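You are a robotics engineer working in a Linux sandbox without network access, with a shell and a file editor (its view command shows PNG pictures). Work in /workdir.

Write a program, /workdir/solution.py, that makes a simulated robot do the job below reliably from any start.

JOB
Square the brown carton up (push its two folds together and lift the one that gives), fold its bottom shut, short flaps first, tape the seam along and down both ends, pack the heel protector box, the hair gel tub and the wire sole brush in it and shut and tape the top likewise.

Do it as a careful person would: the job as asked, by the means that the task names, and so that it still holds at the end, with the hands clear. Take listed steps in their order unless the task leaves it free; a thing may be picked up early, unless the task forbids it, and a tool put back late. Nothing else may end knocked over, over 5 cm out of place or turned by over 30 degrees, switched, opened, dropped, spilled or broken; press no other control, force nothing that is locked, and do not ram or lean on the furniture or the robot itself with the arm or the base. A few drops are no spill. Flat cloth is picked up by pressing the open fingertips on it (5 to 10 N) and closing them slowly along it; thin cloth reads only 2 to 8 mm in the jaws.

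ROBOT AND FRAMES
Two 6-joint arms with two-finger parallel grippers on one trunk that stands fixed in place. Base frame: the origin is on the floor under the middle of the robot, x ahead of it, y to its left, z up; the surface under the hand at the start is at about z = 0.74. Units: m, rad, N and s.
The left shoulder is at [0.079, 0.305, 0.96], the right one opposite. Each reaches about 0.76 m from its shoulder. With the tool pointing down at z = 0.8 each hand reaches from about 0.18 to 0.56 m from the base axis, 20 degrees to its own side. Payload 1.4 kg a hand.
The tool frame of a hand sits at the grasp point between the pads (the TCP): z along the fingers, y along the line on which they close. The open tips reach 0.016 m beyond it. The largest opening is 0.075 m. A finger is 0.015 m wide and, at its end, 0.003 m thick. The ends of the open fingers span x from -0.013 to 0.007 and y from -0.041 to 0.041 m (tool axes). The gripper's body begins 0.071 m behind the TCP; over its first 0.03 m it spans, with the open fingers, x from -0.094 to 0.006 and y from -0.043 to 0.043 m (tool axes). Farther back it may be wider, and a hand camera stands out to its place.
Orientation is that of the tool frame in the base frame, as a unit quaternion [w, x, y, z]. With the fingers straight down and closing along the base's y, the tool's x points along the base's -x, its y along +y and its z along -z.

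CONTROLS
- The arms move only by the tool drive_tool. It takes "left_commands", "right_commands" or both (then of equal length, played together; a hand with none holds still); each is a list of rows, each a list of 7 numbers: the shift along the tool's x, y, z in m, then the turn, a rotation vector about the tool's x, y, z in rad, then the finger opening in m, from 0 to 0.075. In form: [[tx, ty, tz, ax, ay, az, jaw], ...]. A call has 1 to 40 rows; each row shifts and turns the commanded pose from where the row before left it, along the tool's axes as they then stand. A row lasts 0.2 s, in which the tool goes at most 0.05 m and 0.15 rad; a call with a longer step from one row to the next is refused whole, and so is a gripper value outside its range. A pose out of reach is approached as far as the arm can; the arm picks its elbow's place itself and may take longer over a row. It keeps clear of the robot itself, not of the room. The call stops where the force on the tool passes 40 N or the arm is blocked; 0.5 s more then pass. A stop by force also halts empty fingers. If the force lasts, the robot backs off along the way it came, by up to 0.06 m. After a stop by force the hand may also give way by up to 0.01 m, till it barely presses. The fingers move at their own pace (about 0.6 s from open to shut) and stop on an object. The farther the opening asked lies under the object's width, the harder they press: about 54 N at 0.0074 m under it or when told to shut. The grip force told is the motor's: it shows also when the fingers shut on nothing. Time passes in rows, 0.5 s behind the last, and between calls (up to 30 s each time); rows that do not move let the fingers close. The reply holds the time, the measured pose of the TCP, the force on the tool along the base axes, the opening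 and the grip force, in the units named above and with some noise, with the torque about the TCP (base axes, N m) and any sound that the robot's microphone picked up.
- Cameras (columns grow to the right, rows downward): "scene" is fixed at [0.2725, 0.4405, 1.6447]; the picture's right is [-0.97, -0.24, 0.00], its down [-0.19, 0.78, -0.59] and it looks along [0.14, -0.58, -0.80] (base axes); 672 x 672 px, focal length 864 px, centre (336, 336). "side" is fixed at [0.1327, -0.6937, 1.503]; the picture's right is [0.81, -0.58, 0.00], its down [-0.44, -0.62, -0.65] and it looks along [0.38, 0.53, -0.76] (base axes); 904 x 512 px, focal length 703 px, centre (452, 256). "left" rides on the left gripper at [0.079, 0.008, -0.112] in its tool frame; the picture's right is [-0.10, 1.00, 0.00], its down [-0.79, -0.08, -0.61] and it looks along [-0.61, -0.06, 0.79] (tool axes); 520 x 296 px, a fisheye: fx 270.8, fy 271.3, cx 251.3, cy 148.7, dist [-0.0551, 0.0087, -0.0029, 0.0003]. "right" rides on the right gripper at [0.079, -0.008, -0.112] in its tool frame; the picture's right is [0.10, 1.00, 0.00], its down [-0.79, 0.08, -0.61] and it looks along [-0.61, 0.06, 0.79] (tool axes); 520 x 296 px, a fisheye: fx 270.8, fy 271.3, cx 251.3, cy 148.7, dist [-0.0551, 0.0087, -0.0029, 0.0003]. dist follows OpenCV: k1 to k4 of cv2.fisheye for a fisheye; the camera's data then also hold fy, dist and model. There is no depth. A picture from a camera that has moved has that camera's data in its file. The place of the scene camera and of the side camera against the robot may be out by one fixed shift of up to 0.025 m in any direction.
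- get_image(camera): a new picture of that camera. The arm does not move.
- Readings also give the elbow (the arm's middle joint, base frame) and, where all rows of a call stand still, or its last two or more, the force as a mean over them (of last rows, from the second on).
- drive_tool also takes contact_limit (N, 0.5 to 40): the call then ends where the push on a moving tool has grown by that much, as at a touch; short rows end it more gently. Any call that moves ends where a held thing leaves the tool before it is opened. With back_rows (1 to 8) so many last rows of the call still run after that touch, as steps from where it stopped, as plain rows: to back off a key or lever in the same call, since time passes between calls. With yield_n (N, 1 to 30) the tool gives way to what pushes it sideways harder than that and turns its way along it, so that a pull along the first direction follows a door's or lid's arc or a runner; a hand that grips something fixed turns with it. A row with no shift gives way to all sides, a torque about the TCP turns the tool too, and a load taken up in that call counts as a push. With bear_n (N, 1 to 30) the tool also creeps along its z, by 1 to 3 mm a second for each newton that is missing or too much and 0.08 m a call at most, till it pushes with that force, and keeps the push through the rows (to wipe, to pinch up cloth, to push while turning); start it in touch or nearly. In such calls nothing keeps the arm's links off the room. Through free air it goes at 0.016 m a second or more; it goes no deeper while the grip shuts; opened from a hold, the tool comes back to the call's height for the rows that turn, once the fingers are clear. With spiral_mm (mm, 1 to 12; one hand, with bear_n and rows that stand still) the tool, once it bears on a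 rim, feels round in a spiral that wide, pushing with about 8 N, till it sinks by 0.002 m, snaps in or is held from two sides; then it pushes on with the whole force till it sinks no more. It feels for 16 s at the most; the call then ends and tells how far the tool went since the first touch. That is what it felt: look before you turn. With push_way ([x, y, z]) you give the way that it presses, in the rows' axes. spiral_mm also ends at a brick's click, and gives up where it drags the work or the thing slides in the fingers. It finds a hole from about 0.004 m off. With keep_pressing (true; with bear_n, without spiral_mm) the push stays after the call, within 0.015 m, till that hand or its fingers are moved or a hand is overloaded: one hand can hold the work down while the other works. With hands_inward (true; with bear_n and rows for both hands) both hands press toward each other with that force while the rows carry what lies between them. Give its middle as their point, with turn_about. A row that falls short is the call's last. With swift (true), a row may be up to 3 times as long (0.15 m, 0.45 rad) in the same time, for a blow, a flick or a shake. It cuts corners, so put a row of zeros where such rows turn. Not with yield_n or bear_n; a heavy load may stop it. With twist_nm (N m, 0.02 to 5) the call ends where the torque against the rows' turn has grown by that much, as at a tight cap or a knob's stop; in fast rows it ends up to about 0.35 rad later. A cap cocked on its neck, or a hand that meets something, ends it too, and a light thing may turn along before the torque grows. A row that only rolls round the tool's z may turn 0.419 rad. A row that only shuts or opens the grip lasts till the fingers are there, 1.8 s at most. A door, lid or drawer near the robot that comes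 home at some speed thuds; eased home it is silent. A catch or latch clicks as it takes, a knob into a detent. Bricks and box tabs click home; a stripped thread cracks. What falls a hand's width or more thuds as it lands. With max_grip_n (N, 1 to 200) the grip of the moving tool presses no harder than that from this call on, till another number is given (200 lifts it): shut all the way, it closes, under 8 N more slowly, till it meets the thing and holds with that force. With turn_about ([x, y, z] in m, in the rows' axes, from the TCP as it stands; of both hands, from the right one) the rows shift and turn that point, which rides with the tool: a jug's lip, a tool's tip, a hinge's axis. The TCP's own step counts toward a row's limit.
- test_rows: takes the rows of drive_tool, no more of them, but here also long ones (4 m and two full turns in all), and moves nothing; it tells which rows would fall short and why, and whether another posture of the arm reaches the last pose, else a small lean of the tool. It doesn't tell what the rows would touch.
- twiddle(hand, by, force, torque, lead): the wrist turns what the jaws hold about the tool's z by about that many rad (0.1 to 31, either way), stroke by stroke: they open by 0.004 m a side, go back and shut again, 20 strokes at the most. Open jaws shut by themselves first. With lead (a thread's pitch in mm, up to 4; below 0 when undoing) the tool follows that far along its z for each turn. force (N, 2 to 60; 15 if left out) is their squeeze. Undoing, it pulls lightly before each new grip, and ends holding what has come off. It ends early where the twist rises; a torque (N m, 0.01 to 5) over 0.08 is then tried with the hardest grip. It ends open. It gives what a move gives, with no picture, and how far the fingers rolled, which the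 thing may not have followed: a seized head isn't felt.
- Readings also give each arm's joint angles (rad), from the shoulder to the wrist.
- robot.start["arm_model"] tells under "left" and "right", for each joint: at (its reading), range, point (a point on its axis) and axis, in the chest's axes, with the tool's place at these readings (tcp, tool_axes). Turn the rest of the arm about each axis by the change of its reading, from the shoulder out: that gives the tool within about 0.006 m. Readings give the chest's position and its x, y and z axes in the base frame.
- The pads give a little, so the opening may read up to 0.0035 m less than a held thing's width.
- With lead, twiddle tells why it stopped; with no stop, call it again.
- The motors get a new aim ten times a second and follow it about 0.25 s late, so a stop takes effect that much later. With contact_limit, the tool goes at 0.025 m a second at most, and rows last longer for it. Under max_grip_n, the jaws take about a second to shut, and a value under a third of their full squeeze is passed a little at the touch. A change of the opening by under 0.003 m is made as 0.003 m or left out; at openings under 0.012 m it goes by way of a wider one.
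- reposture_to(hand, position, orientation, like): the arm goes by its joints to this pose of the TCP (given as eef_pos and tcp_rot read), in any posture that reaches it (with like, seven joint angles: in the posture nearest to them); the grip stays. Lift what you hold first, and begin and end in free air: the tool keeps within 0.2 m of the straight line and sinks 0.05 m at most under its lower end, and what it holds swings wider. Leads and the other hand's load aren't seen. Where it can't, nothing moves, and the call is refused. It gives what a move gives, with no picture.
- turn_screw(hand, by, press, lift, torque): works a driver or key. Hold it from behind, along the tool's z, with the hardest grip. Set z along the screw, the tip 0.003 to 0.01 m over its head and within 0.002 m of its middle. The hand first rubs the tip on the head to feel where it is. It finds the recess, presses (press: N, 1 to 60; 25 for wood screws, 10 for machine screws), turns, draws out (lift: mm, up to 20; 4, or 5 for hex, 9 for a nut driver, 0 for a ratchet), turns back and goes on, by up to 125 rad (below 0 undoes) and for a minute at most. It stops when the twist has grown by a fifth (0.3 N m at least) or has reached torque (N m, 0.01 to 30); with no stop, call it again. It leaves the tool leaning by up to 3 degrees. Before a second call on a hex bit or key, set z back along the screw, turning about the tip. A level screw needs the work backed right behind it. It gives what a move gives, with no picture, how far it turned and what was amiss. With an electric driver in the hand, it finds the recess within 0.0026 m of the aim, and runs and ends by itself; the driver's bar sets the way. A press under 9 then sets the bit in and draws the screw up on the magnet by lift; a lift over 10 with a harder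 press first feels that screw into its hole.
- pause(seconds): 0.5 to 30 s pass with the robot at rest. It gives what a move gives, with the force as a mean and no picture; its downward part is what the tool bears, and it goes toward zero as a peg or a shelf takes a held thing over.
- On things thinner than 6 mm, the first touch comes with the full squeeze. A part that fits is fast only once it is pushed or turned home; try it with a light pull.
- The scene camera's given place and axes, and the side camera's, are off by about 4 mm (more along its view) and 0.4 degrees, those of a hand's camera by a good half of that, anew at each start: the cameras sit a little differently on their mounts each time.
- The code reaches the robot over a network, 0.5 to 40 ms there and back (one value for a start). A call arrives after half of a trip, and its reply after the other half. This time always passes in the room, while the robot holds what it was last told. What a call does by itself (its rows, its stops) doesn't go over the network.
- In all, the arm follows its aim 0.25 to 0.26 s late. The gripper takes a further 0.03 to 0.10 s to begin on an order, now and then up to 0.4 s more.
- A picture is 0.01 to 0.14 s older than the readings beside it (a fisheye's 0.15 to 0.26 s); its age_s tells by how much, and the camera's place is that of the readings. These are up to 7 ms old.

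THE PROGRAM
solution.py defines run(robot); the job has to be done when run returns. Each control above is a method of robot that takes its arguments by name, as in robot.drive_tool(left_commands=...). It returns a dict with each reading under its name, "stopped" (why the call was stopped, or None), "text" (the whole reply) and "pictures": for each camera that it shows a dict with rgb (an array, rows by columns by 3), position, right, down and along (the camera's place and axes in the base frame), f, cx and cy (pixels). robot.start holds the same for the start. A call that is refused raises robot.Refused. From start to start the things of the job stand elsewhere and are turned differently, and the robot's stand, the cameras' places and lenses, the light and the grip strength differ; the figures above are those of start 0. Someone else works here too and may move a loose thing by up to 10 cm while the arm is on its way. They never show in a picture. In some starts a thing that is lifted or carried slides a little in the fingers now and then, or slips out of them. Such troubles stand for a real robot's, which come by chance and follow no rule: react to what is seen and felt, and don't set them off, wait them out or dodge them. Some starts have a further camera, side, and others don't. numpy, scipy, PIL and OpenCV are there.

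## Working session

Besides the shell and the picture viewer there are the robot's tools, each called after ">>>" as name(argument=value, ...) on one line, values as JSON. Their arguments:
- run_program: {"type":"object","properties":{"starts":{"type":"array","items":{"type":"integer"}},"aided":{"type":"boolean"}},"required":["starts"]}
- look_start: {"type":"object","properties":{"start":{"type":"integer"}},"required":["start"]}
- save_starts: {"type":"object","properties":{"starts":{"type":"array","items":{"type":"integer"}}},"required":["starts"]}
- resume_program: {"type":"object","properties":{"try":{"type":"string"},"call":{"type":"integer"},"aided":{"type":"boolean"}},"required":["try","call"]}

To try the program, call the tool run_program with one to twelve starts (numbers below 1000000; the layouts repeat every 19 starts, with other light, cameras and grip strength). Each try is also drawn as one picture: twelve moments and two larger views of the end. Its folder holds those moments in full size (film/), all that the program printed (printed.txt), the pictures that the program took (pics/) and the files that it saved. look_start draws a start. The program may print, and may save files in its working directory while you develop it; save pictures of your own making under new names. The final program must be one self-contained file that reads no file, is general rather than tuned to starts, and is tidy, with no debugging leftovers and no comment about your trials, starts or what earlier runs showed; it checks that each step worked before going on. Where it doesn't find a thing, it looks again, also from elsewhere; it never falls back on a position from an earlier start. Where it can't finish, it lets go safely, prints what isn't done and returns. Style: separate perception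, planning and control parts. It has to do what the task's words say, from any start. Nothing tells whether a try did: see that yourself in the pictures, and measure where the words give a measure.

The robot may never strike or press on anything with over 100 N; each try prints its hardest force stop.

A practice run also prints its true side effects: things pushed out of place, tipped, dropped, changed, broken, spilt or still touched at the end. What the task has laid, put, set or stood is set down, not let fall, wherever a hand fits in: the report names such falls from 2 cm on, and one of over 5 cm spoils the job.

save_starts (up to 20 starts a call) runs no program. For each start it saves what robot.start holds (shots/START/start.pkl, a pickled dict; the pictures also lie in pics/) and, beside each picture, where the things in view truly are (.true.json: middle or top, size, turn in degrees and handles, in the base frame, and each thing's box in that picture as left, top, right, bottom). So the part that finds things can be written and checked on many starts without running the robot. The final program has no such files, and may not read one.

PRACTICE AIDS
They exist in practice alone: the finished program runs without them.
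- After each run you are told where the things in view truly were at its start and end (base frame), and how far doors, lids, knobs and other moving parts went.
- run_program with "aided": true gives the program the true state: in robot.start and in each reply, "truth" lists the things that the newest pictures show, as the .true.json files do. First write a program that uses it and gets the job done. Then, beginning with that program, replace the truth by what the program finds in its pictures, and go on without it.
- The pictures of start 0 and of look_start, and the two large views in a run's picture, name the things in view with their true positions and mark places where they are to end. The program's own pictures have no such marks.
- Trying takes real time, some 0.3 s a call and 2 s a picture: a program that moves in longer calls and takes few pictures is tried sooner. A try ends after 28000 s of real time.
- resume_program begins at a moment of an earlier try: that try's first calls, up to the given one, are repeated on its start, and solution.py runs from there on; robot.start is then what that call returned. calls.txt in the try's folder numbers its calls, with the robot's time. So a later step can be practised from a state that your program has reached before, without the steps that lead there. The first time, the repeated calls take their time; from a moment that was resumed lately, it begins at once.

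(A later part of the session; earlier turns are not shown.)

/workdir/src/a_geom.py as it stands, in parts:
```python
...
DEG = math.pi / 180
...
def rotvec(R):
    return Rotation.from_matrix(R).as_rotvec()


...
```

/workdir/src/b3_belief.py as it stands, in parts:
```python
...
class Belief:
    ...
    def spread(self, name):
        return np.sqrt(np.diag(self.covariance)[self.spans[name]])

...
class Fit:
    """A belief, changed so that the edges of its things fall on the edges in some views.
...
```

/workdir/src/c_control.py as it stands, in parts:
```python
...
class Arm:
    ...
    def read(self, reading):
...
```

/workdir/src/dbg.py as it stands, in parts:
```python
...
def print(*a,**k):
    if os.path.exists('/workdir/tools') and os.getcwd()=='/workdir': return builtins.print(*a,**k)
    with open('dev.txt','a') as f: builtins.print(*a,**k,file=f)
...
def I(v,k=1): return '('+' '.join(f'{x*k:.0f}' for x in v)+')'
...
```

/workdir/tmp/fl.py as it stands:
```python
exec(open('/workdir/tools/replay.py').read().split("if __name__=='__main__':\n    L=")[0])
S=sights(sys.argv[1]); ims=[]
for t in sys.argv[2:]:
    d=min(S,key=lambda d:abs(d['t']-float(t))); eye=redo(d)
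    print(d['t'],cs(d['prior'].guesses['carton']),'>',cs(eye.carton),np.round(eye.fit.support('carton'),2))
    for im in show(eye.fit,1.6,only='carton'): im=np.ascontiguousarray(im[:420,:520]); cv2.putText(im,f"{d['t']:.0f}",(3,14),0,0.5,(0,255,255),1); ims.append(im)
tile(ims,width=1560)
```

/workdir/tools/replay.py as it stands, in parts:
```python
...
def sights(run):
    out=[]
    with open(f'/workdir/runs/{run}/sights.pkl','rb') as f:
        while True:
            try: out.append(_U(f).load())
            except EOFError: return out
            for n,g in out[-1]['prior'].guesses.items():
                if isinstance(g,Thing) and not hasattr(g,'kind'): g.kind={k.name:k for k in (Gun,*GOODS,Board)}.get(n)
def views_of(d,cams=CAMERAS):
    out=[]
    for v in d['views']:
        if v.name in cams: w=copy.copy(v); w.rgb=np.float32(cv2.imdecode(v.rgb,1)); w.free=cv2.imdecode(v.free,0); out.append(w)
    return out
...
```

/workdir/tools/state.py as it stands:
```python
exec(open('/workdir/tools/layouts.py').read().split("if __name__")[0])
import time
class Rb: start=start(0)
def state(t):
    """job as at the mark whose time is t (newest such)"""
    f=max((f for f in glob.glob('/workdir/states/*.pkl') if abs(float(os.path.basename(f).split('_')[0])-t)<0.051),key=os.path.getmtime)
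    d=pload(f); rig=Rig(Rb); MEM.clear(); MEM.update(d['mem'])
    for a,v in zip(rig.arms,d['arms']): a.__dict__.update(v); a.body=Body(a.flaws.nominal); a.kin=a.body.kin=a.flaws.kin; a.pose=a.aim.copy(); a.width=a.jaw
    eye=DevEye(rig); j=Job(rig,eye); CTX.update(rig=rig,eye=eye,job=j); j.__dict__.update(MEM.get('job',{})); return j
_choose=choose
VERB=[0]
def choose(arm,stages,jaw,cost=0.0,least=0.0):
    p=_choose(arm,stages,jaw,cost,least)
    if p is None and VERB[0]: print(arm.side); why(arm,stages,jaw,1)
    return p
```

```bash
cd /workdir; cat src/b3_belief.py
```

```text
class Flaws:
    """How far an arm and its camera truly are from what its motors read.

    The numbers are the offsets of the six joints, the error of the fingertips in a middling posture, the tilt of the
    whole arm, how much two wrist joints sag for each N m, and a shift and a turn of the camera on the hand.
    """

    EXPECTED = np.concatenate([vec(-0.4, 0.3, 0, 0, 0, 0) * DEG, (0, 0, 0), (0, -0.015), (0.009, 0.017), np.zeros(6)])
    SPREAD = np.concatenate([vec(0.5, 0.7, 0.6, 3.5, 2.5, 2.8) * DEG, [0.003] * 3, (0.006, 0.01), (0.003, 0.005), [0.002] * 3, [0.005] * 3])

    def __init__(self, nominal, numbers=EXPECTED, middling=None):
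        if middling is None:
            q = nominal.joints(pose((0.4, nominal.base[1], 0.85), hand()))
            middling = q, nominal.forward(q)[:3, 3], nominal.burden(q)
        self.nominal, self.numbers, self.middling = nominal, numbers, middling
        offsets, error, tilt, sag, camera = np.split(numbers, (6, 9, 11, 13))
        self.sag, self.camera = vec(0, 0.001, 0.0005, *sag, 0), nudged(np.eye(4), camera)
        q, place, burden = middling
        stand = pose(R=rot((*tilt, 0)))
        self.kin = nominal.mended(shifted(stand, place + error - (stand @ nominal.forward(q + offsets + self.sag * burden))[:3, 3]), offsets)

    def nudged(self, change):
        return Flaws(self.nominal, self.numbers + change, self.middling)

    def true(self, T, q, burden):
        """Where a frame on the hand truly is, if it is read at T in a stance: the joints' angles and their burden."""
        return self.kin.forward(q + self.sag * burden) @ inverse(self.nominal.forward(q)) @ T


class Belief:
    """The best guess at each camera and each thing, by name, and one covariance for all of their numbers."""

    def __init__(self):
        self.guesses, self.spans, self.covariance = {}, {}, np.zeros((0, 0))

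    def without(self, name):
        other = Belief()
        for key, guess in self.guesses.items():
            if key != name:
                other.guesses[key] = guess
                first = sum(map(len, other.spans.values()))
                other.spans[key] = first + np.arange(len(self.spans[key]))
        kept = np.concatenate([self.spans[key] for key in other.spans] + [np.zeros(0, int)])
        other.covariance = self.covariance[np.ix_(kept, kept)]
        return other

    def with_(self, name, guess, spread, ways=None):
        """The belief with a fresh guess, whose numbers may be off by about so much: each by itself, or in the ways of some columns."""
        root = np.diag(spread) if ways is None else ways * spread
        other = self.without(name)
        other.guesses[name], other.spans[name] = guess, len(other.covariance) + np.arange(len(spread))
        other.covariance = linalg.block_diag(other.covariance, root @ root.T)
        return other

    def loosened(self, name, spread):
        other = self.without(None)
        other.covariance[other.spans[name], other.spans[name]] += np.square(spread)
        return other

    def nudged(self, change):
        other = copy.copy(self)
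        other.guesses = {name: guess.nudged(change[self.spans[name]]) for name, guess in self.guesses.items()}
        return other

    def pinned(self, name, number, change, doubt):
        """The belief once it is known, but for a doubt, by how much one number has to change."""
        column = self.covariance[:, self.spans[name][number]]
        gain = column / (column[self.spans[name][number]] + doubt ** 2)
        other = self.nudged(gain * change)
        other.covariance = self.covariance - np.outer(gain, column)
        return other

    def spread(self, name):
        return np.sqrt(np.diag(self.covariance)[self.spans[name]])

    def things(self):
        return {name: guess for name, guess in self.guesses.items() if name not in CAMERAS}


SIDES = ("left", "right")
CAMERAS = ("scene", "side", *SIDES)


def camera_pose(guess, view):
    return guess.frame if view.stance is None else guess.true(view.told, *view.stance) @ guess.camera


def frames_of(thing):
    return np.array([block.frame for block in thing.blocks()])


def twists(frames, guess, count):
    """For each of the frames of a guess, six rows: how it shifts and turns about the origin with each of its numbers."""
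    moves = np.stack([frames(guess.nudged(1e-5 * step)) for step in np.eye(count)], -3) @ inverse(frames(guess))[..., None, :, :]
    return np.swapaxes(moves[..., (0, 1, 2, 2, 0, 1), (3, 3, 3, 1, 2, 0)], -1, -2) / 1e-5


class Fit:
    """A belief, changed so that the edges of its things fall on the edges in some views.

    Each view gets six more numbers for the play of its camera. The change to start from may be given.
    """

    PLAY = vec(*[0.0003] * 3, *[0.0005] * 3), vec(*[0.0012] * 3, *[0.0035] * 3)  # of a fixed camera and of one on a hand
    CHANCE = 0.25

    def __init__(self, prior, views, reaches=(24, 10, 5), change=None):
        self.prior, self.views, count = prior, views, len(prior.covariance)
        plays = [np.diag(self.PLAY[view.stance is not None] ** 2) for view in views]
        root = np.linalg.cholesky(linalg.block_diag(prior.covariance, *plays) + 1e-14 * np.eye(count + 6 * len(views)))
        self.change, self.owners, self.names = np.zeros(len(root)) if change is None else change, [], []
        surprise, information, self.found = self.change, np.eye(len(root)), np.zeros(0)
        for reach in reaches if prior.things() else ():
            slopes, offsets, weights = self._trace(reach)
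            surprise, information, self.found = self._solve(slopes @ root, offsets, weights, np.linalg.solve(root, self.change), reach)
            self.change = root @ surprise
        self.belief = self.place_cameras()
        self.belief.covariance = root[:count] @ np.linalg.solve(information, root[:count].T)
        self.score = (self.found - self.CHANCE).sum() - 0.5 * surprise @ surprise

    def place_cameras(self):
        belief = self.prior.nudged(self.change)
        for view, play in zip(self.views, self.change[len(belief.covariance):].reshape(-1, 6)):
            view.pose = nudged(camera_pose(belief.guesses[view.name], view), play)
        return belief

    def _trace(self, reach):
        """All edge points: their pixels for each number, and the offsets and weights of the edges near them."""
        belief = self.place_cameras()
        blocks, self.names, moves = [], [], []
        for name, thing in belief.things().items():
            own = thing.blocks()
            blocks += own
            self.names += [name] * len(own)
            moves.append(np.zeros((len(own), 6, len(self.change))))
            moves[-1][..., belief.spans[name]] = twists(frames_of, thing, len(belief.spans[name]))
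        scenery, moves, slopes = Scenery(blocks), np.concatenate(moves), []
        self.traces = [Trace(view, scenery, reach) for view in self.views]
        for i, (view, trace) in enumerate(zip(self.views, self.traces)):
            span, camera = belief.spans[view.name], np.zeros(moves.shape[1:])
            camera[:, span] = twists(lambda guess: camera_pose(guess, view), belief.guesses[view.name], len(span))
            camera[:, len(belief.covariance) + 6 * i + np.arange(6)] = twists(lambda thing: thing.frame, Thing(None, view.pose), 6)
            slopes.append((np.hstack([trace.slopes, np.cross(trace.points, trace.slopes)])[:, None] @ (moves - camera)[trace.owners])[:, 0])
        self.owners = np.concatenate([trace.owners for trace in self.traces])
        return np.vstack(slopes), np.vstack([t.offsets for t in self.traces]), np.vstack([t.weights for t in self.traces])

    @staticmethod
    def _solve(slopes, offsets, weights, surprise, reach):
        """Draw each point to the edges near it, first to all within its doubt and at last only to the nearest."""
        offsets = offsets + (slopes @ surprise)[:, None]
        doubt = np.minimum((slopes * slopes).sum(1), (0.6 * reach) ** 2)
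        for _ in range(round(2.5 * math.log2(reach))):
            near = weights * np.exp(-0.5 * (offsets - (slopes @ surprise)[:, None]) ** 2 / (0.64 + doubt[:, None]))
            total = near.sum(1) + 1e-12
            pulls = slopes.T * (total / (total + 0.08) / (4 + 0.5 * doubt))
            information = pulls @ slopes + np.eye(len(surprise))
            surprise = np.linalg.solve(information, pulls @ ((near * offsets).sum(1) / total))
            doubt = doubt / 2
        found = (weights * np.exp(-0.5 * (offsets - (slopes @ surprise)[:, None]) ** 2 / 1.44)).sum(1)
        return surprise, information, np.minimum(found, 1)

    def support(self, name, blocks=slice(None)):
        """How well the pictures show a thing's edges (0 to 1), and at how many points they should."""
        found = self.found[np.isin(self.owners, np.flatnonzero(np.array(self.names) == name)[blocks])]
        return found.sum() / max(len(found), 1), len(found)

    def evidence(self, name):
        """How many more of a thing's edge points are found than would be by chance."""
        support, count = self.support(name)
        return (support - self.CHANCE) * count


CELL = 0.004
GROUND = np.stack(np.meshgrid(np.arange(0.08, 0.84, CELL), np.arange(-0.9, 0.64, CELL), indexing="ij"), -1)


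def painted_cells(view, region, points, paints, others):
    """For points over a region of the ground's cells: whether the view shows them past the other blocks, and how like each paint."""
    shown = view.shows(points)
    if others:
        sight = points[shown] - view.place
        shown[shown] = Scenery(others).cast(view.place, unit(sight))[0] > np.linalg.norm(sight, axis=1) + 0.004
    pixels, visible = np.zeros(GROUND.shape), np.zeros(region.shape)
    pixels[region], visible[region] = view.project(points), shown
    colours = view.colours(pixels)
    likes = {paint: likeness(colours, paint) for paint in paints}
    if SLATE in likes and (likes[SLATE] * visible).max() > 0.5:
        bright = colours.sum(-1)
        likes[SLATE] *= np.clip(4 - 4 * bright / np.median(bright[likes[SLATE] * visible > 0.5]), 0, 1)
    return visible, likes


def likely_places(thing, views, others, count, near=None):
    """The thing moved to the places on its level where its paints are seen best, apart from those of the other blocks.

    Where it is tall, a cell of the ground counts for it only if the paint is seen both high and low over that cell.
    """
    scenery = Scenery(thing.blocks())
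    corners = apply(scenery.frames, Scenery.CORNERS * scenery.halves[:, None]).reshape(-1, 3)
    middle = vec(*thing.frame[:2, 3], (corners[:, 2].min() + corners[:, 2].max()) / 2)
    steps = CELL * np.arange(-1, 1.001, 1 / math.ceil(np.linalg.norm((corners - middle)[:, :2], axis=1).max() / CELL + 6))
    steps *= (len(steps) - 1) / 2
    plan = np.stack(np.meshgrid(steps, steps, [-8.0], indexing="ij"), -1).reshape(-1, 3)
    scenery.back *= (scenery.halves / (scenery.halves + CELL / 2))[:, :, None]
    which = scenery.cast(middle + 8 * Z, unit(plan))[1].reshape(len(steps), -1)
    body = ndimage.binary_fill_holes(which >= 0)
    paints = np.where(body, scenery.paints[np.maximum(which, 0)], -1)
    ring = ndimage.binary_dilation(body, iterations=5) & ~ndimage.binary_dilation(body)
    patterns = {paint: np.float32((paints == paint) / body.sum() - 0.7 * (paints == paint).sum() / body.sum() * ring / ring.sum())
                for paint in np.unique(paints[paints > PLAIN])}

    region = np.ones(GROUND.shape[:2], bool) if near is None else np.linalg.norm(GROUND - near[0], axis=-1) < near[1] + steps[-1]
    points = np.column_stack([GROUND[region], np.full(region.sum(), middle[2])])
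    tall = np.ptp(corners[:, 2]) / 2
    evidence, seen = dict.fromkeys(patterns, 0.0), 0.3
    for view in views:
        levels = [painted_cells(view, region, points + Z * h, patterns, others) for h in ((0.008 - tall, tall - 0.008) if tall > 0.035 else (0,))]
        visible = np.prod([shown for shown, _ in levels], 0)
        seen = seen + visible
        for paint in patterns:
            evidence[paint] += visible * (np.min([likes[paint] for _, likes in levels], 0) - 0.35)

    yaws, centre = np.arange(0, 360, 8), ((len(steps) - 1) / 2,) * 2
    scores = np.array([sum(cv2.filter2D(np.float32(evidence[paint] / seen), -1, cv2.warpAffine(
        pattern, cv2.getRotationMatrix2D(centre, float(yaw), 1), pattern.shape), borderType=cv2.BORDER_CONSTANT)
        for paint, pattern in patterns.items()) for yaw in yaws])
    if near is not None:
        scores[:, np.linalg.norm(GROUND - near[0], axis=-1) > near[1]] = -1
    places = []
    while len(places) < count and scores.max() > 0.08:
        k, i, j = np.unravel_index(scores.argmax(), scores.shape)
        places.append(thing.moved(shifted(turn_about(middle, Z * yaws[k] * DEG) @ thing.frame, (*(GROUND[i, j] - middle[:2]), 0))))
        scores[np.abs(wrap((yaws - yaws[k]) * DEG)) < 0.6, max(i - 8, 0):i + 9, max(j - 8, 0):j + 9] = -1
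    return places
```

View /workdir/tmp/a1.png

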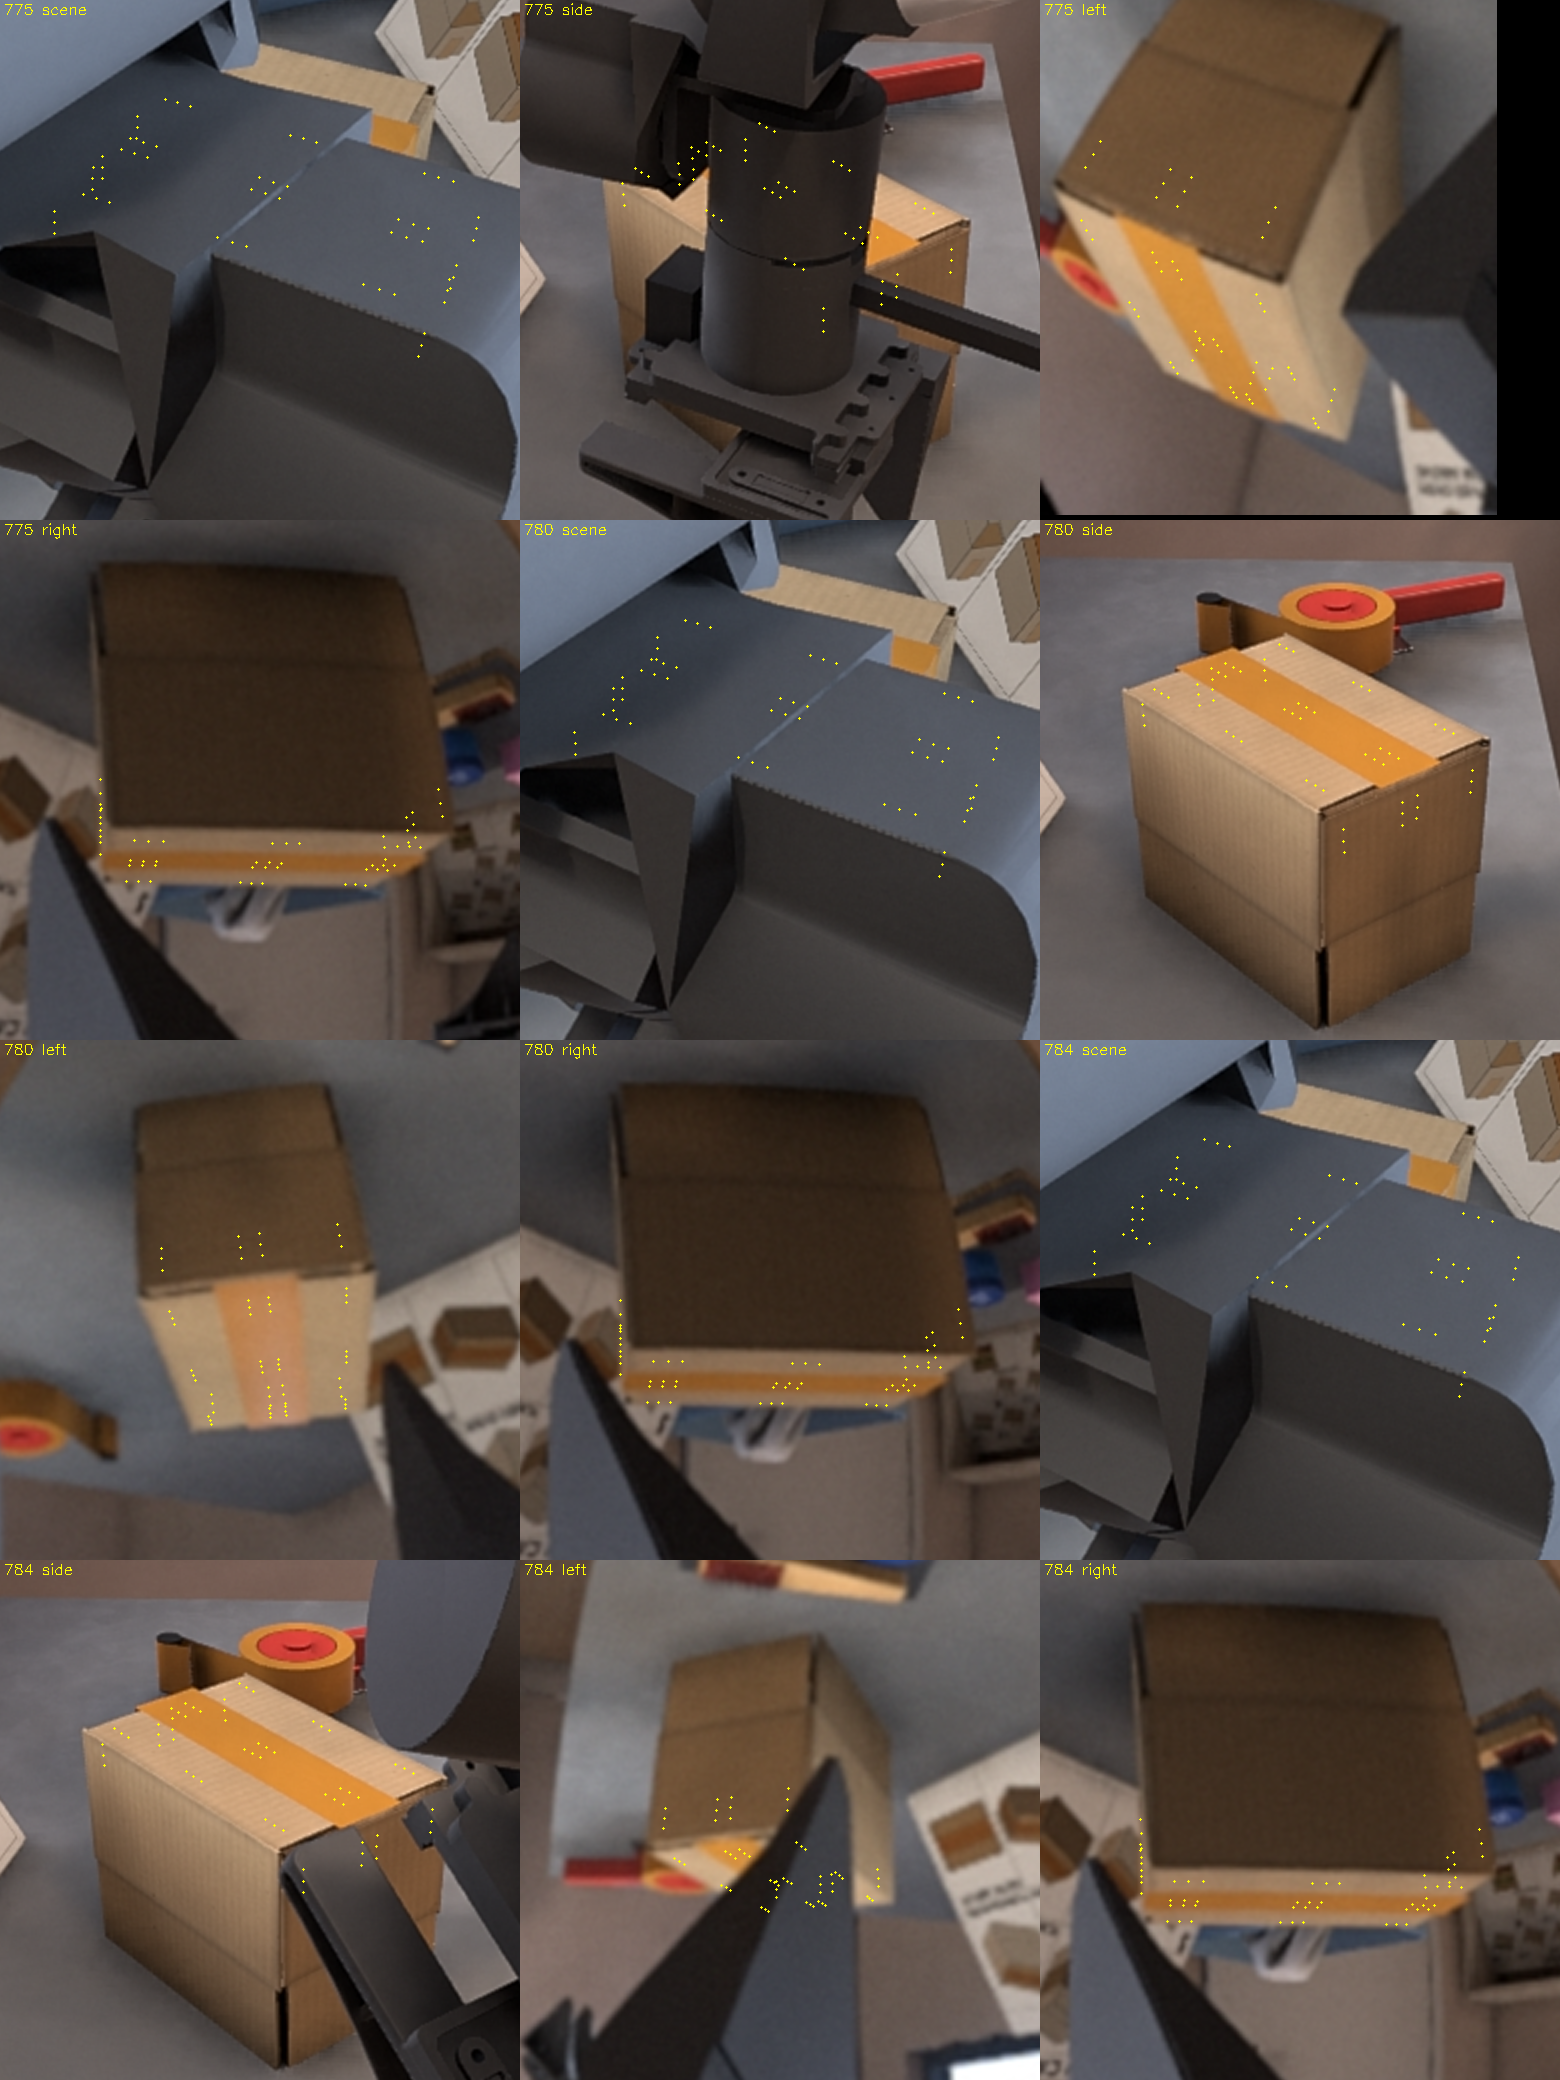

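```bash
cd /workdir; python3 tmp/fl.py 119_start118 711 730 745 758 821 2>&1 | tail; cp tmp/a.png tmp/a2.png; grep -n "def way_of_tape" -A14 src/b1_things.py;  grep -n "def blocks" -A32 src/b1_things.py | sed -n 1,90p
```

```text
711.4 c(432 -185 861) yaw-52 z(1 -1 100) sk2 +(90 90 90 90) -(1 3 4 2) > c(433 -183 862) yaw-50 z(1 -1 100) sk2 +(90 90 90 90) -(2 4 4 2) [  0.22 616.  ]
729.5 c(433 -183 862) yaw-50 z(1 -1 100) sk2 +(90 90 90 90) -(2 4 4 2) > c(428 -181 861) yaw-49 z(-1 -2 100) sk7 +(90 90 90 90) -(2 4 6 3) [   0.23 1009.  ]
744.6 c(428 -181 861) yaw-49 z(-1 -2 100) sk7 +(90 90 90 90) -(2 4 6 3) > c(429 -180 861) yaw-49 z(-1 -2 100) sk7 +(90 90 90 90) -(3 4 7 3) [   0.22 1002.  ]
758.2 c(429 -180 861) yaw-49 z(-1 -2 100) sk7 +(90 90 90 90) -(3 4 7 3) > c(429 -180 861) yaw-49 z(-1 -2 100) sk7 +(90 90 90 90) -(3 4 7 3) [  0.22 905.  ]
820.6 c(438 -204 853) yaw-49 z(1 0 100) sk1 +(90 90 90 90) -(3 0 0 2) > c(438 -204 854) yaw-49 z(1 0 100) sk1 +(90 90 90 90) -(3 0 0 2) [  0.3 790. ]
88:    def way_of_tape(self):
89-        """Frames on the seam of the +z end and down both end walls: x along the tape, z outward."""
90-        top, end = self.HINGE[1] + self.CARD, self.LENGTH / 2 + self.CARD
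91-        return [self.frame @ pose((x, 0, top)) for x in (-0.078, 0, 0.078)] + [
92-            self.frame @ pose((end * sign, 0, top - 0.026), rot(Y * sign * 90 * DEG)) for sign in (-1, 1)]
93-
94-    @classmethod
95-    def lying(cls, x, y, yaw, skew=0.0):
96-        """The carton on its near wall, whose middle is at x and y, with the +z end to the right of its x."""
97-        turn = rot(Z * yaw) @ rot(X * math.pi / 2)
98-        middle = vec(math.sin(skew), math.cos(skew), 0) * cls.WIDTH / 2 + Y * cls.CARD
99-        return cls(pose(vec(x, y, TABLE) + turn @ middle, turn), skew)
100-
101-    def standing(self, x, y, yaw):
102-        """The same carton stood on its -z end."""
32:    def blocks(self):
33-        return [part.moved(self.frame) for part in self.kind.parts]
34-
35-    def hull(self):
36-        return [part.moved(self.frame) for part in self.kind.hull]
37-
38-
39-TABLE_TOP = Block(pose((0.73, 0, TABLE - 0.05)), (1.0, 2.4, 0.1))
40-BACKGROUND = Block(pose((0.95, 0, TABLE)), (0.4, 2.4, 0.54))  # the back of the table is left to the other things on it
41-TRUNK = [Block(pose((-0.115, 0, 0.58)), (0.6, 1.0, 0.6)), Block(pose((-0.1, 0, 1.2)), (0.2, 0.08, 1.0))]
42-
43-
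44-class Carton:
45-    """The carton: origin in its middle, x along the long walls, z from the bottom to the top.
46-
47-    Sides 0 to 3 face +x, +y, -x and -y. The ends are -1 (bottom) and 1 (top). The skew is how far the short walls
48-    are from square, a flap's angle counts inward from the plane of its wall, and taped lists the ends that are so.
49-    """
50-
51-    LENGTH, WIDTH, CARD, FLAP = 0.2, 0.13, 0.0036, 0.066
52-    HINGE = (0.0443, 0.0482)  # from the middle to the flaps of a short and of a long wall
53-
54-    def __init__(self, frame, skew=0.0, flaps=None, taped=()):
55-        self.frame, self.skew, self.taped = frame, skew, tuple(taped)
56-        self.flaps = {end: np.zeros(4) if flaps is None else np.array(flaps[end], float) for end in (-1, 1)}
57-
58-    def moved(self, frame):
59-        return Carton(frame, self.skew, self.flaps, self.taped)
60-
61-    def nudged(self, change):
62-        """The carton with its near wall moved by six numbers, its skew changed by the next and its flaps by the rest."""
63-        other = Carton(np.eye(4), self.skew + change[6], {-1: self.flaps[-1] + change[7:11], 1: self.flaps[1] + change[11:]}, self.taped)
64-        return other.moved(nudged(self.wall(NEAR), change) @ inverse(other.wall(NEAR)))
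--
196:    def blocks(self):
197-        """The panels, and over each taped seam a patch of card that hides it."""
198-        return [*self.panels().values(), *(Block(self.frame @ pose(Z * end * (self.HINGE[1] + self.CARD)), (self.LENGTH, 0.07, 0.002), CARD)
199-                                           for end in self.taped)]
200-
201-
202-class Gun:
203-    """The tape gun as it lies on its side: origin in its middle, x to its nose, z up. It tapes toward its -y."""
204-
205-    name, level, fallen = "gun", TABLE + 0.029, False
206-    jaw, girth, squeeze, weight, heavy_at = 0.075, 0.022, FULL_GRIP, 3.6, vec(0.015, 0, 0)
207-    play = vec(0.005, 0.003, 0.005, 0.014, 0.07, 0.02)  # how far it may slide and turn between the pads, in the tool's axes
208-    ROLLER, RADIUS = vec(0.1415, -0.0505, 0), 0.012
209-    balls = np.array([(x, -0.0177, 0, 0.015) for x in (-0.145, -0.12, -0.095, -0.07)]
210-                     + [(0.034 + 0.032 * math.cos(a), 0.008 + 0.032 * math.sin(a), 0, 0.029) for a in np.arange(8) * math.pi / 4]
211-                     + [(0.1, -0.035, 0, 0.028), (0.135, -0.045, 0, 0.026), (-0.02, -0.01, -0.007, 0.022)])
212-    parts = [Block(pose((-0.0905, -0.0177, 0)), (0.127, 0.022, 0.032), RED), Block(pose(ROLLER), (0.023, 0.023, 0.05), PLAIN, True),
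213-             Block(pose((0.034, 0.008, 0)), (0.11, 0.11, 0.048), TAPE, True), Block(pose((0.034, 0.008, 0.001)), (0.076, 0.076, 0.048), RED, True),
214-             Block(pose((0.105, -0.0075, 0), rot(Z * -65 * DEG)), (0.09, 0.001, 0.048), TAPE)]
215-    hull = [Block(pose((-0.09, -0.0177, -0.007)), (0.13, 0.024, 0.044)), Block(pose((0.034, 0.008, 0)), (0.11, 0.11, 0.058)),
216-            Block(pose((0.11, -0.035, 0)), (0.09, 0.056, 0.058))]
217-    # The hand can take it in the first ways where it lies, but can tape with it only in the last.
218-    CARRYING = np.array([pose((-0.062, -0.0177, 0), rot(X * lean * DEG) @ hand(0, pitch * DEG))
219-                         for pitch in (-16, -8, 0, 10, 20, 30) for lean in (0, -7, 7, -14, 14)])
220-    TAPING = pose([(-0.048, -0.0177, -0.002)], rot(-Y * 15 * DEG) @ hand(math.pi))
221-
222-
223-class HeldGun(Gun):
224-    """The tape gun off the table, where its side plate shows."""
225-
226-    parts = Gun.parts + [Block(pose((x, -y, -0.028), rot(-Z * yaw * DEG)), (length, width, 0.002)) for x, y, yaw, length, width in (
227-        (0.0105, 0.0055, 0, 0.103, 0.059), (0.029, 0.0255, 5, 0.135, 0.03), (0.098, 0.016, 42, 0.108, 0.014),
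228-        (0.071, 0.01, 42, 0.06, 0.04), (0.105, 0.038, 15, 0.05, 0.02))]
```

View /workdir/tmp/a2.png

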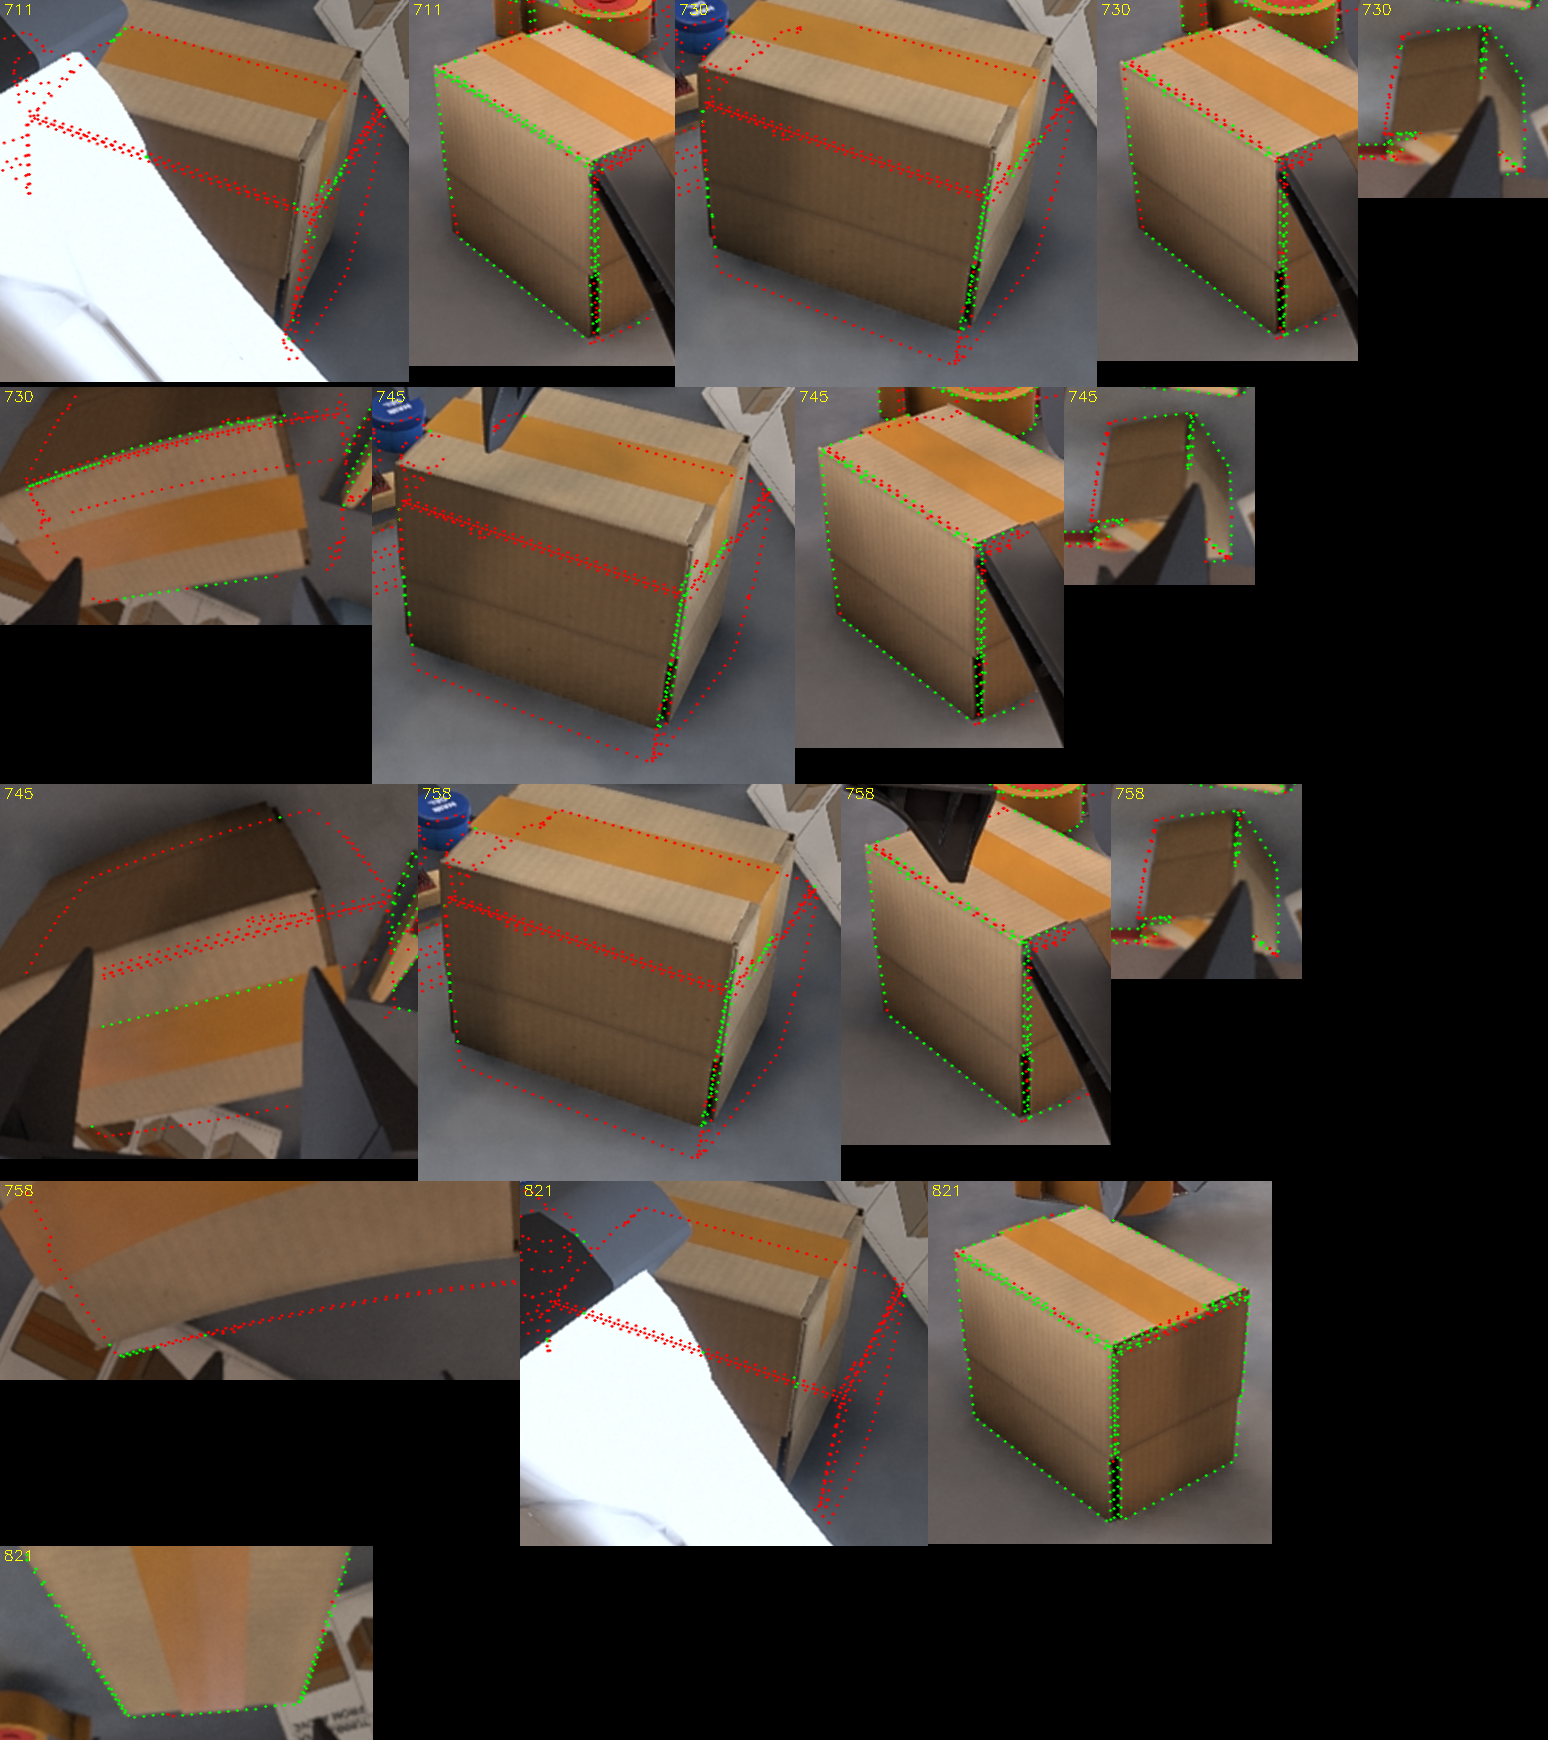

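```bash
cd /workdir; cat src/b2_sight.py; sed -n 1,60p tools/replay.py
```

```text
class Scenery:
    """Painted blocks and drums, ready to have rays cast at them."""

    CORNERS = np.array([(x, y, z) for x in (-1, 1) for y in (-1, 1) for z in (-1, 1)], float)
    EDGES = CORNERS[[(i, i + k) for k in (1, 2, 4) for i in range(8) if not i & k]]

    def __init__(self, blocks):
        self.frames = np.array([b.frame for b in blocks])
        self.halves = np.array([b.half for b in blocks])
        self.drums = np.array([b.drum for b in blocks])
        self.paints = np.array([b.paint for b in blocks])
        self.back = inverse(self.frames)[:, :3] / self.halves[:, :, None]

    def cast(self, origin, rays):
        """For each ray: how far it goes, the block that it meets (or -1), and the axis of the face that it enters by."""
        o = self.back @ np.append(origin, 1)
        d = (rays @ self.back[:, :, :3].reshape(-1, 3).T).reshape(len(rays), len(o), 3) + 1e-9
        near, far = -o / d - 1 / np.abs(d), -o / d + 1 / np.abs(d)
        od, dd = o[self.drums, :2], d[:, self.drums, :2]
        square = (dd * dd).sum(-1)
        middle = -(od * dd).sum(-1) / square
        spread = middle * middle - ((od * od).sum(-1) - 1) / square
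        spread = np.where(spread > 0, np.sqrt(np.abs(spread)), -1)
        near[:, self.drums, :2], far[:, self.drums, :2] = (middle - spread)[..., None], (middle + spread)[..., None]
        enter = np.maximum(np.maximum(near[..., 0], near[..., 1]), near[..., 2])
        leave = np.minimum(np.minimum(far[..., 0], far[..., 1]), far[..., 2])
        enter = np.where((enter < leave) & (enter > 0), enter, 9.0)
        rows, which = np.arange(len(rays)), enter.argmin(1)
        return enter[rows, which], np.where(enter[rows, which] < 9, which, -1), near[rows, which].argmax(1)

    def faces(self, origin, rays):
        """For each ray: the paint (or -1), the normal and the point of the face that it meets. Cut edges of card are plain."""
        depth, which, axis = self.cast(origin, rays)
        points = origin + rays * depth[:, None]
        hit = (self.back[which] @ np.column_stack([points, np.ones(len(rays))])[:, :, None])[..., 0]
        normal = hit * np.where((self.drums[which] & (axis < 2))[:, None], (1, 1, 0), np.eye(3)[axis])
        normal = (self.frames[which, :3, :3] @ unit(normal + 1e-9)[:, :, None])[..., 0]
        cut = np.where(np.eye(3)[axis] > 0, 1, self.halves[which]).min(1) < 0.0045
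        return np.where(which < 0, -1, np.where(cut, PLAIN, self.paints[which])), normal, points

    def edges(self, view, spacing):
        """Points so many pixels apart along all edges: their blocks, their places in these, and the ways they run."""
        ends, owners = [], []
        for i, drum in enumerate(self.drums):
            lines = self.EDGES
            if drum:
                eye = self.back[i] @ np.append(view.place, 1)
                side = math.atan2(eye[1], eye[0]) + math.acos(min(1.0, 1 / math.hypot(*eye[:2]))) * vec(1, -1)
                ring = np.arange(25) * math.pi / 12
                rims = [np.column_stack([1.005 * np.cos(ring), 1.005 * np.sin(ring), np.full(25, z)]) for z in (-1, 1)]
                lines = np.concatenate([np.stack([rim[:-1], rim[1:]], 1) for rim in rims]
                                       + [[[(math.cos(a), math.sin(a), z) for z in (-1, 1)] for a in side]])
            ends.append(lines * self.halves[i])
            owners.append(np.full(len(lines), i))
        ends, owners = np.concatenate(ends), np.concatenate(owners)
        pixels = view.project(apply(self.frames[owners], ends))
        length = np.minimum(np.linalg.norm(pixels[:, 1] - pixels[:, 0], axis=1), 500)
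        counts = np.floor(length / spacing + (np.arange(len(length)) * 0.618) % 1).astype(int)
        line = np.repeat(np.arange(len(counts)), counts)
        share = (np.arange(len(line)) - (np.cumsum(counts) - counts)[line] + 0.5) / counts[line]
        ways = ends[line, 1] - ends[line, 0]
        return owners[line], ends[line, 0] + share[:, None] * ways, unit(ways)


# For each paint: its hue, and the saturations between which it comes to be that paint.
PAINTS = np.array([(0, -9, -8), (-55, 0.08, 0.2), (-59, 0.25, 0.5), (-4, 0.3, 0.55), (24, 0.08, 0.22), (123, 0.16, 0.36),
                   (-58, 0.12, 0.28), (-10, 0.15, 0.4), (0, -9, -8)]) * (DEG, 1, 1)


def likeness(rgb, paint):
    """From 0 to 1: how well colours go with a paint."""
    logs = np.log(rgb + 8.0)
    a, b = logs[..., 0] - logs[..., 1] - 0.03, logs[..., 2] - logs[..., 1] + 0.02
    hue, low, high = np.moveaxis(PAINTS[paint], -1, 0)
    along, across = a * np.cos(hue) + b * np.sin(hue), b * np.cos(hue) - a * np.sin(hue)
    leeway = np.where(rgb.max(-1) > 245, 0.16, 0.06) + 0.17 * np.abs(along)  # an overexposed colour is untrue
    like = np.clip((along - low) / (high - low), 0, 1) * np.exp(-0.5 * (across / leeway) ** 2)
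    return np.where(paint == PLAIN, 0.7, np.where(paint == SLATE, np.exp(-0.5 * (a * a + b * b) / 0.2 ** 2), like))


class Trace:
    """Points on the edges that a view should show, each with the edges that its picture does show nearby.

    These lie at offsets (pixels) across the expected edge, and their weights tell how well they go with the paints.
    """

    SPACING, KEPT = 6, 4

    def __init__(self, view, scenery, reach):
        owners, local, ways = scenery.edges(view, self.SPACING)
        points = apply(scenery.frames[owners], local[:, None])[:, 0]
        ways = (scenery.frames[owners, :3, :3] @ ways[:, :, None])[..., 0]
        keep = view.shows(points)
        owners, points, ways = owners[keep], points[keep], ways[keep]
        keep = scenery.cast(view.place, unit(points - view.place))[0] > np.linalg.norm(points - view.place, axis=1) - 0.0015
        owners, points, ways = owners[keep], points[keep], ways[keep]
        pixels = view.project(points)
        slopes = np.stack([view.project(points + 1e-4 * axis) - pixels for axis in np.eye(3)], -1) / 1e-4
        along = unit((slopes @ ways[:, :, None])[..., 0] + 1e-9)
        across = along[:, ::-1] * (1, -1)
        (paint_a, normal_a, a), (paint_b, normal_b, b) = (scenery.faces(view.place, view.rays(pixels + 1.1 * s * across)) for s in (-1, 1))
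        stepped = ((normal_a * normal_b).sum(1) < 0.93) | (np.abs(((a - b) * normal_a).sum(1)) > 0.002)
        keep = (paint_a != paint_b) | (paint_a >= 0) & stepped
        self.owners, self.points, self.pixels, self.across = owners[keep], points[keep], pixels[keep], across[keep]
        self.slopes = (across[keep, None] @ slopes[keep])[:, 0]  # pixels across the edge for each metre that a point moves
        self.offsets, self.weights = self._search(view, along[keep], paint_a[keep, None], paint_b[keep, None], reach)

    def _search(self, view, along, paint_a, paint_b, reach):
        if not len(along):
            return np.zeros((2, 0, self.KEPT))
        steps = np.arange(-reach - 3, reach + 4)
        line = self.pixels[:, None] + steps[:, None] * self.across[:, None]
        colours = sum(view.colours(line + k * along[:, None]) for k in (-1.5, 0, 1.5)) / 3
        change = np.linalg.norm(colours[:, 2:] - colours[:, :-2], axis=-1)
        before, here, after = change[:, 1:-3], change[:, 2:-2], change[:, 3:-1]
        a, b = (colours[:, :-6] + colours[:, 1:-5]) / 2, (colours[:, 6:] + colours[:, 5:-1]) / 2
        contrast = (here / (colours[:, 3:-3].mean(-1) + 30)) ** 2
        weights = contrast / (contrast + 0.09 ** 2) * ((here >= before) & (here > after)) * view.clear(line[:, 3:-3])
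        likes = []
        for colour, paint, other in ((a, paint_a, paint_b), (b, paint_b, paint_a)):
            like = likeness(colour, np.where(paint >= 0, paint, np.maximum(other, 0)))
            likes.append(np.where(paint >= 0, 0.05 + 0.95 * like, np.where(np.isin(other, (PLAIN, SLATE)), 1, 1 - 0.7 * like)))
        shade = 0.8 * ((paint_a == CARD) & (paint_b == CARD))  # behind an edge of the carton it may be too dark for any colour
        weights *= np.maximum(*likes) * np.maximum(np.minimum(*likes), shade)
        darker = np.sign(b.sum(-1) - a.sum(-1)) * ((paint_a == SLATE) * 1 - (paint_b == SLATE))
        weights *= np.where((darker < 0) & (np.minimum(paint_a, paint_b) < 0), 0.1, 1)
        offsets = steps[3:-3] + np.clip(0.5 * (after - before) / np.maximum(2 * here - before - after, 1e-6), -0.5, 0.5)
        best = np.argsort(-weights * np.exp(-0.3 * (offsets / reach) ** 2), 1)[:, :self.KEPT]
        return np.take_along_axis(offsets, best, 1), np.take_along_axis(weights, best, 1)
"""offline replay of recorded looks: python3 tools/replay.py RUN [chain] [t ...]"""
exec(open('/workdir/tools/state.py').read())
import sys
def sights(run):
    out=[]
    with open(f'/workdir/runs/{run}/sights.pkl','rb') as f:
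        while True:
            try: out.append(_U(f).load())
            except EOFError: return out
            for n,g in out[-1]['prior'].guesses.items():
                if isinstance(g,Thing) and not hasattr(g,'kind'): g.kind={k.name:k for k in (Gun,*GOODS,Board)}.get(n)
def views_of(d,cams=CAMERAS):
    out=[]
    for v in d['views']:
        if v.name in cams: w=copy.copy(v); w.rgb=np.float32(cv2.imdecode(v.rgb,1)); w.free=cv2.imdecode(v.free,0); out.append(w)
    return out
def redo(d,cams=CAMERAS,prior=None):
    eye=Eye.__new__(Eye); eye.belief=prior or d['prior']; eye.last_seen=d.get('last_seen'); eye.hints={}; eye.proofs=dict(d.get('proofs') or dict.fromkeys(eye.belief.things(),99)); eye.kinds=dict(d.get('kinds') or {k.name:[k] for k in (Gun,*GOODS,Board)}); eye.digest(views_of(d,cams),d['sought'],d['held']); return eye
def show(fit,k=1.0,cams=CAMERAS,only=None):
    ims=[]; fit.place_cameras()
    S=Scenery([b for t in fit.belief.things().values() for b in t.blocks()])
    for v in fit.views:
        if v.name not in cams: continue
        t=Trace(v,S,4); f=(t.weights*np.exp(-0.5*t.offsets**2/1.44)).sum(1)
        im=cv2.resize(np.clip(v.rgb[:,:,::-1],0,255).astype(np.uint8),None,fx=k,fy=k,interpolation=cv2.INTER_CUBIC)
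        for q,g in zip(t.pixels,f): cv2.circle(im,tuple(np.int32((q+.5)*k*16)),14,(0,255,0) if g>0.25 else (0,0,255),-1,cv2.LINE_AA,4)
        px=t.pixels if only is None else t.pixels[np.array(fit.names)[t.owners]==only]
        if (v.stance is None or only) and len(px):
            lo=np.maximum(px.min(0)*k-25,0).astype(int); hi=(px.max(0)*k+25).astype(int); im=im[lo[1]:hi[1],lo[0]:hi[0]]
        if len(px): ims.append(im)
    return ims
def tile(ims,f='/workdir/tmp/a.png',width=1500):
    rows=[[]]
    for im in ims:
        if sum(i.shape[1] for i in rows[-1])+im.shape[1]>width: rows.append([])
        rows[-1].append(im)
    rows=[np.hstack([np.pad(i,((0,max(j.shape[0] for j in r)-i.shape[0]),(0,0),(0,0))) for i in r]) for r in rows if r]
    w=max(r.shape[1] for r in rows); cv2.imwrite(f,np.vstack([np.pad(r,((0,0),(0,w-r.shape[1]),(0,0))) for r in rows]))
if __name__=='__main__':
    L=sights(sys.argv[1]); ts=[float(a) for a in sys.argv[2:] if a[0].isdigit()]; cams=[c for c in CAMERAS if '-'+c not in sys.argv]; V2[0]='-v' in sys.argv; ims=[]
    for d in L:
        if ts and min(abs(d['t']-t) for t in ts)>0.6: continue
        t0=time.time(); eye=redo(d,cams); print(f"{d['t']:.0f}",d['step'][1 if d['step'][0] in('inspect','glance') else 0],errors(eye,d['truth'],bool(ts)),f'{time.time()-t0:.1f}s')
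        if ts: ims+=show(eye.fit,1.5 if '-c' in sys.argv else 1,only='carton' if '-c' in sys.argv else None)
    if ims: tile(ims)
```

```bash
cd /workdir; cat > tmp/cams.py <<'E'
exec(open('/workdir/tools/replay.py').read().split("if __name__=='__main__':\n    L=")[0])
S=sights(sys.argv[1]); t0,t1=map(float,sys.argv[2:4]); last=None
for d in S:
    if not t0<=d['t']<=t1: continue
    p=d['prior']; out=[]
    for v in d['views']:
        if v.stance is None:
            T=p.guesses[v.name].frame; out.append(f"{v.name} {I(T[:3,3]-v.told[:3,3],1000)} {I(rotvec(T[:3,:3]@v.told[:3,:3].T)/DEG,10)} sd{I(p.spread(v.name),1000)}")
    if 'f' in sys.argv:
        f=Fit(p,views_of(d)); k=np.cumsum([0]+[len(t.owners) for t in f.traces])
        out.append(' '.join(f"{v.name[:2]} {f.found[a:b].mean() if b>a else 0:.2f}/{b-a}" for v,a,b in zip(f.views,k,k[1:])))
    print(f"{d['t']:.0f}",d['step'][-1] if d['step'] else '',*out)
E
python3 tmp/cams.py 119_start118 0 760 f 2>&1 | cut -c1-220
```

```text
Traceback (most recent call last):
  File "/workdir/tmp/cams.py", line 10, in <module>
    f=Fit(p,views_of(d)); k=np.cumsum([0]+[len(t.owners) for t in f.traces])
                                                                  ^^^^^^^^
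AttributeError: 'Fit' object has no attribute 'traces'
```

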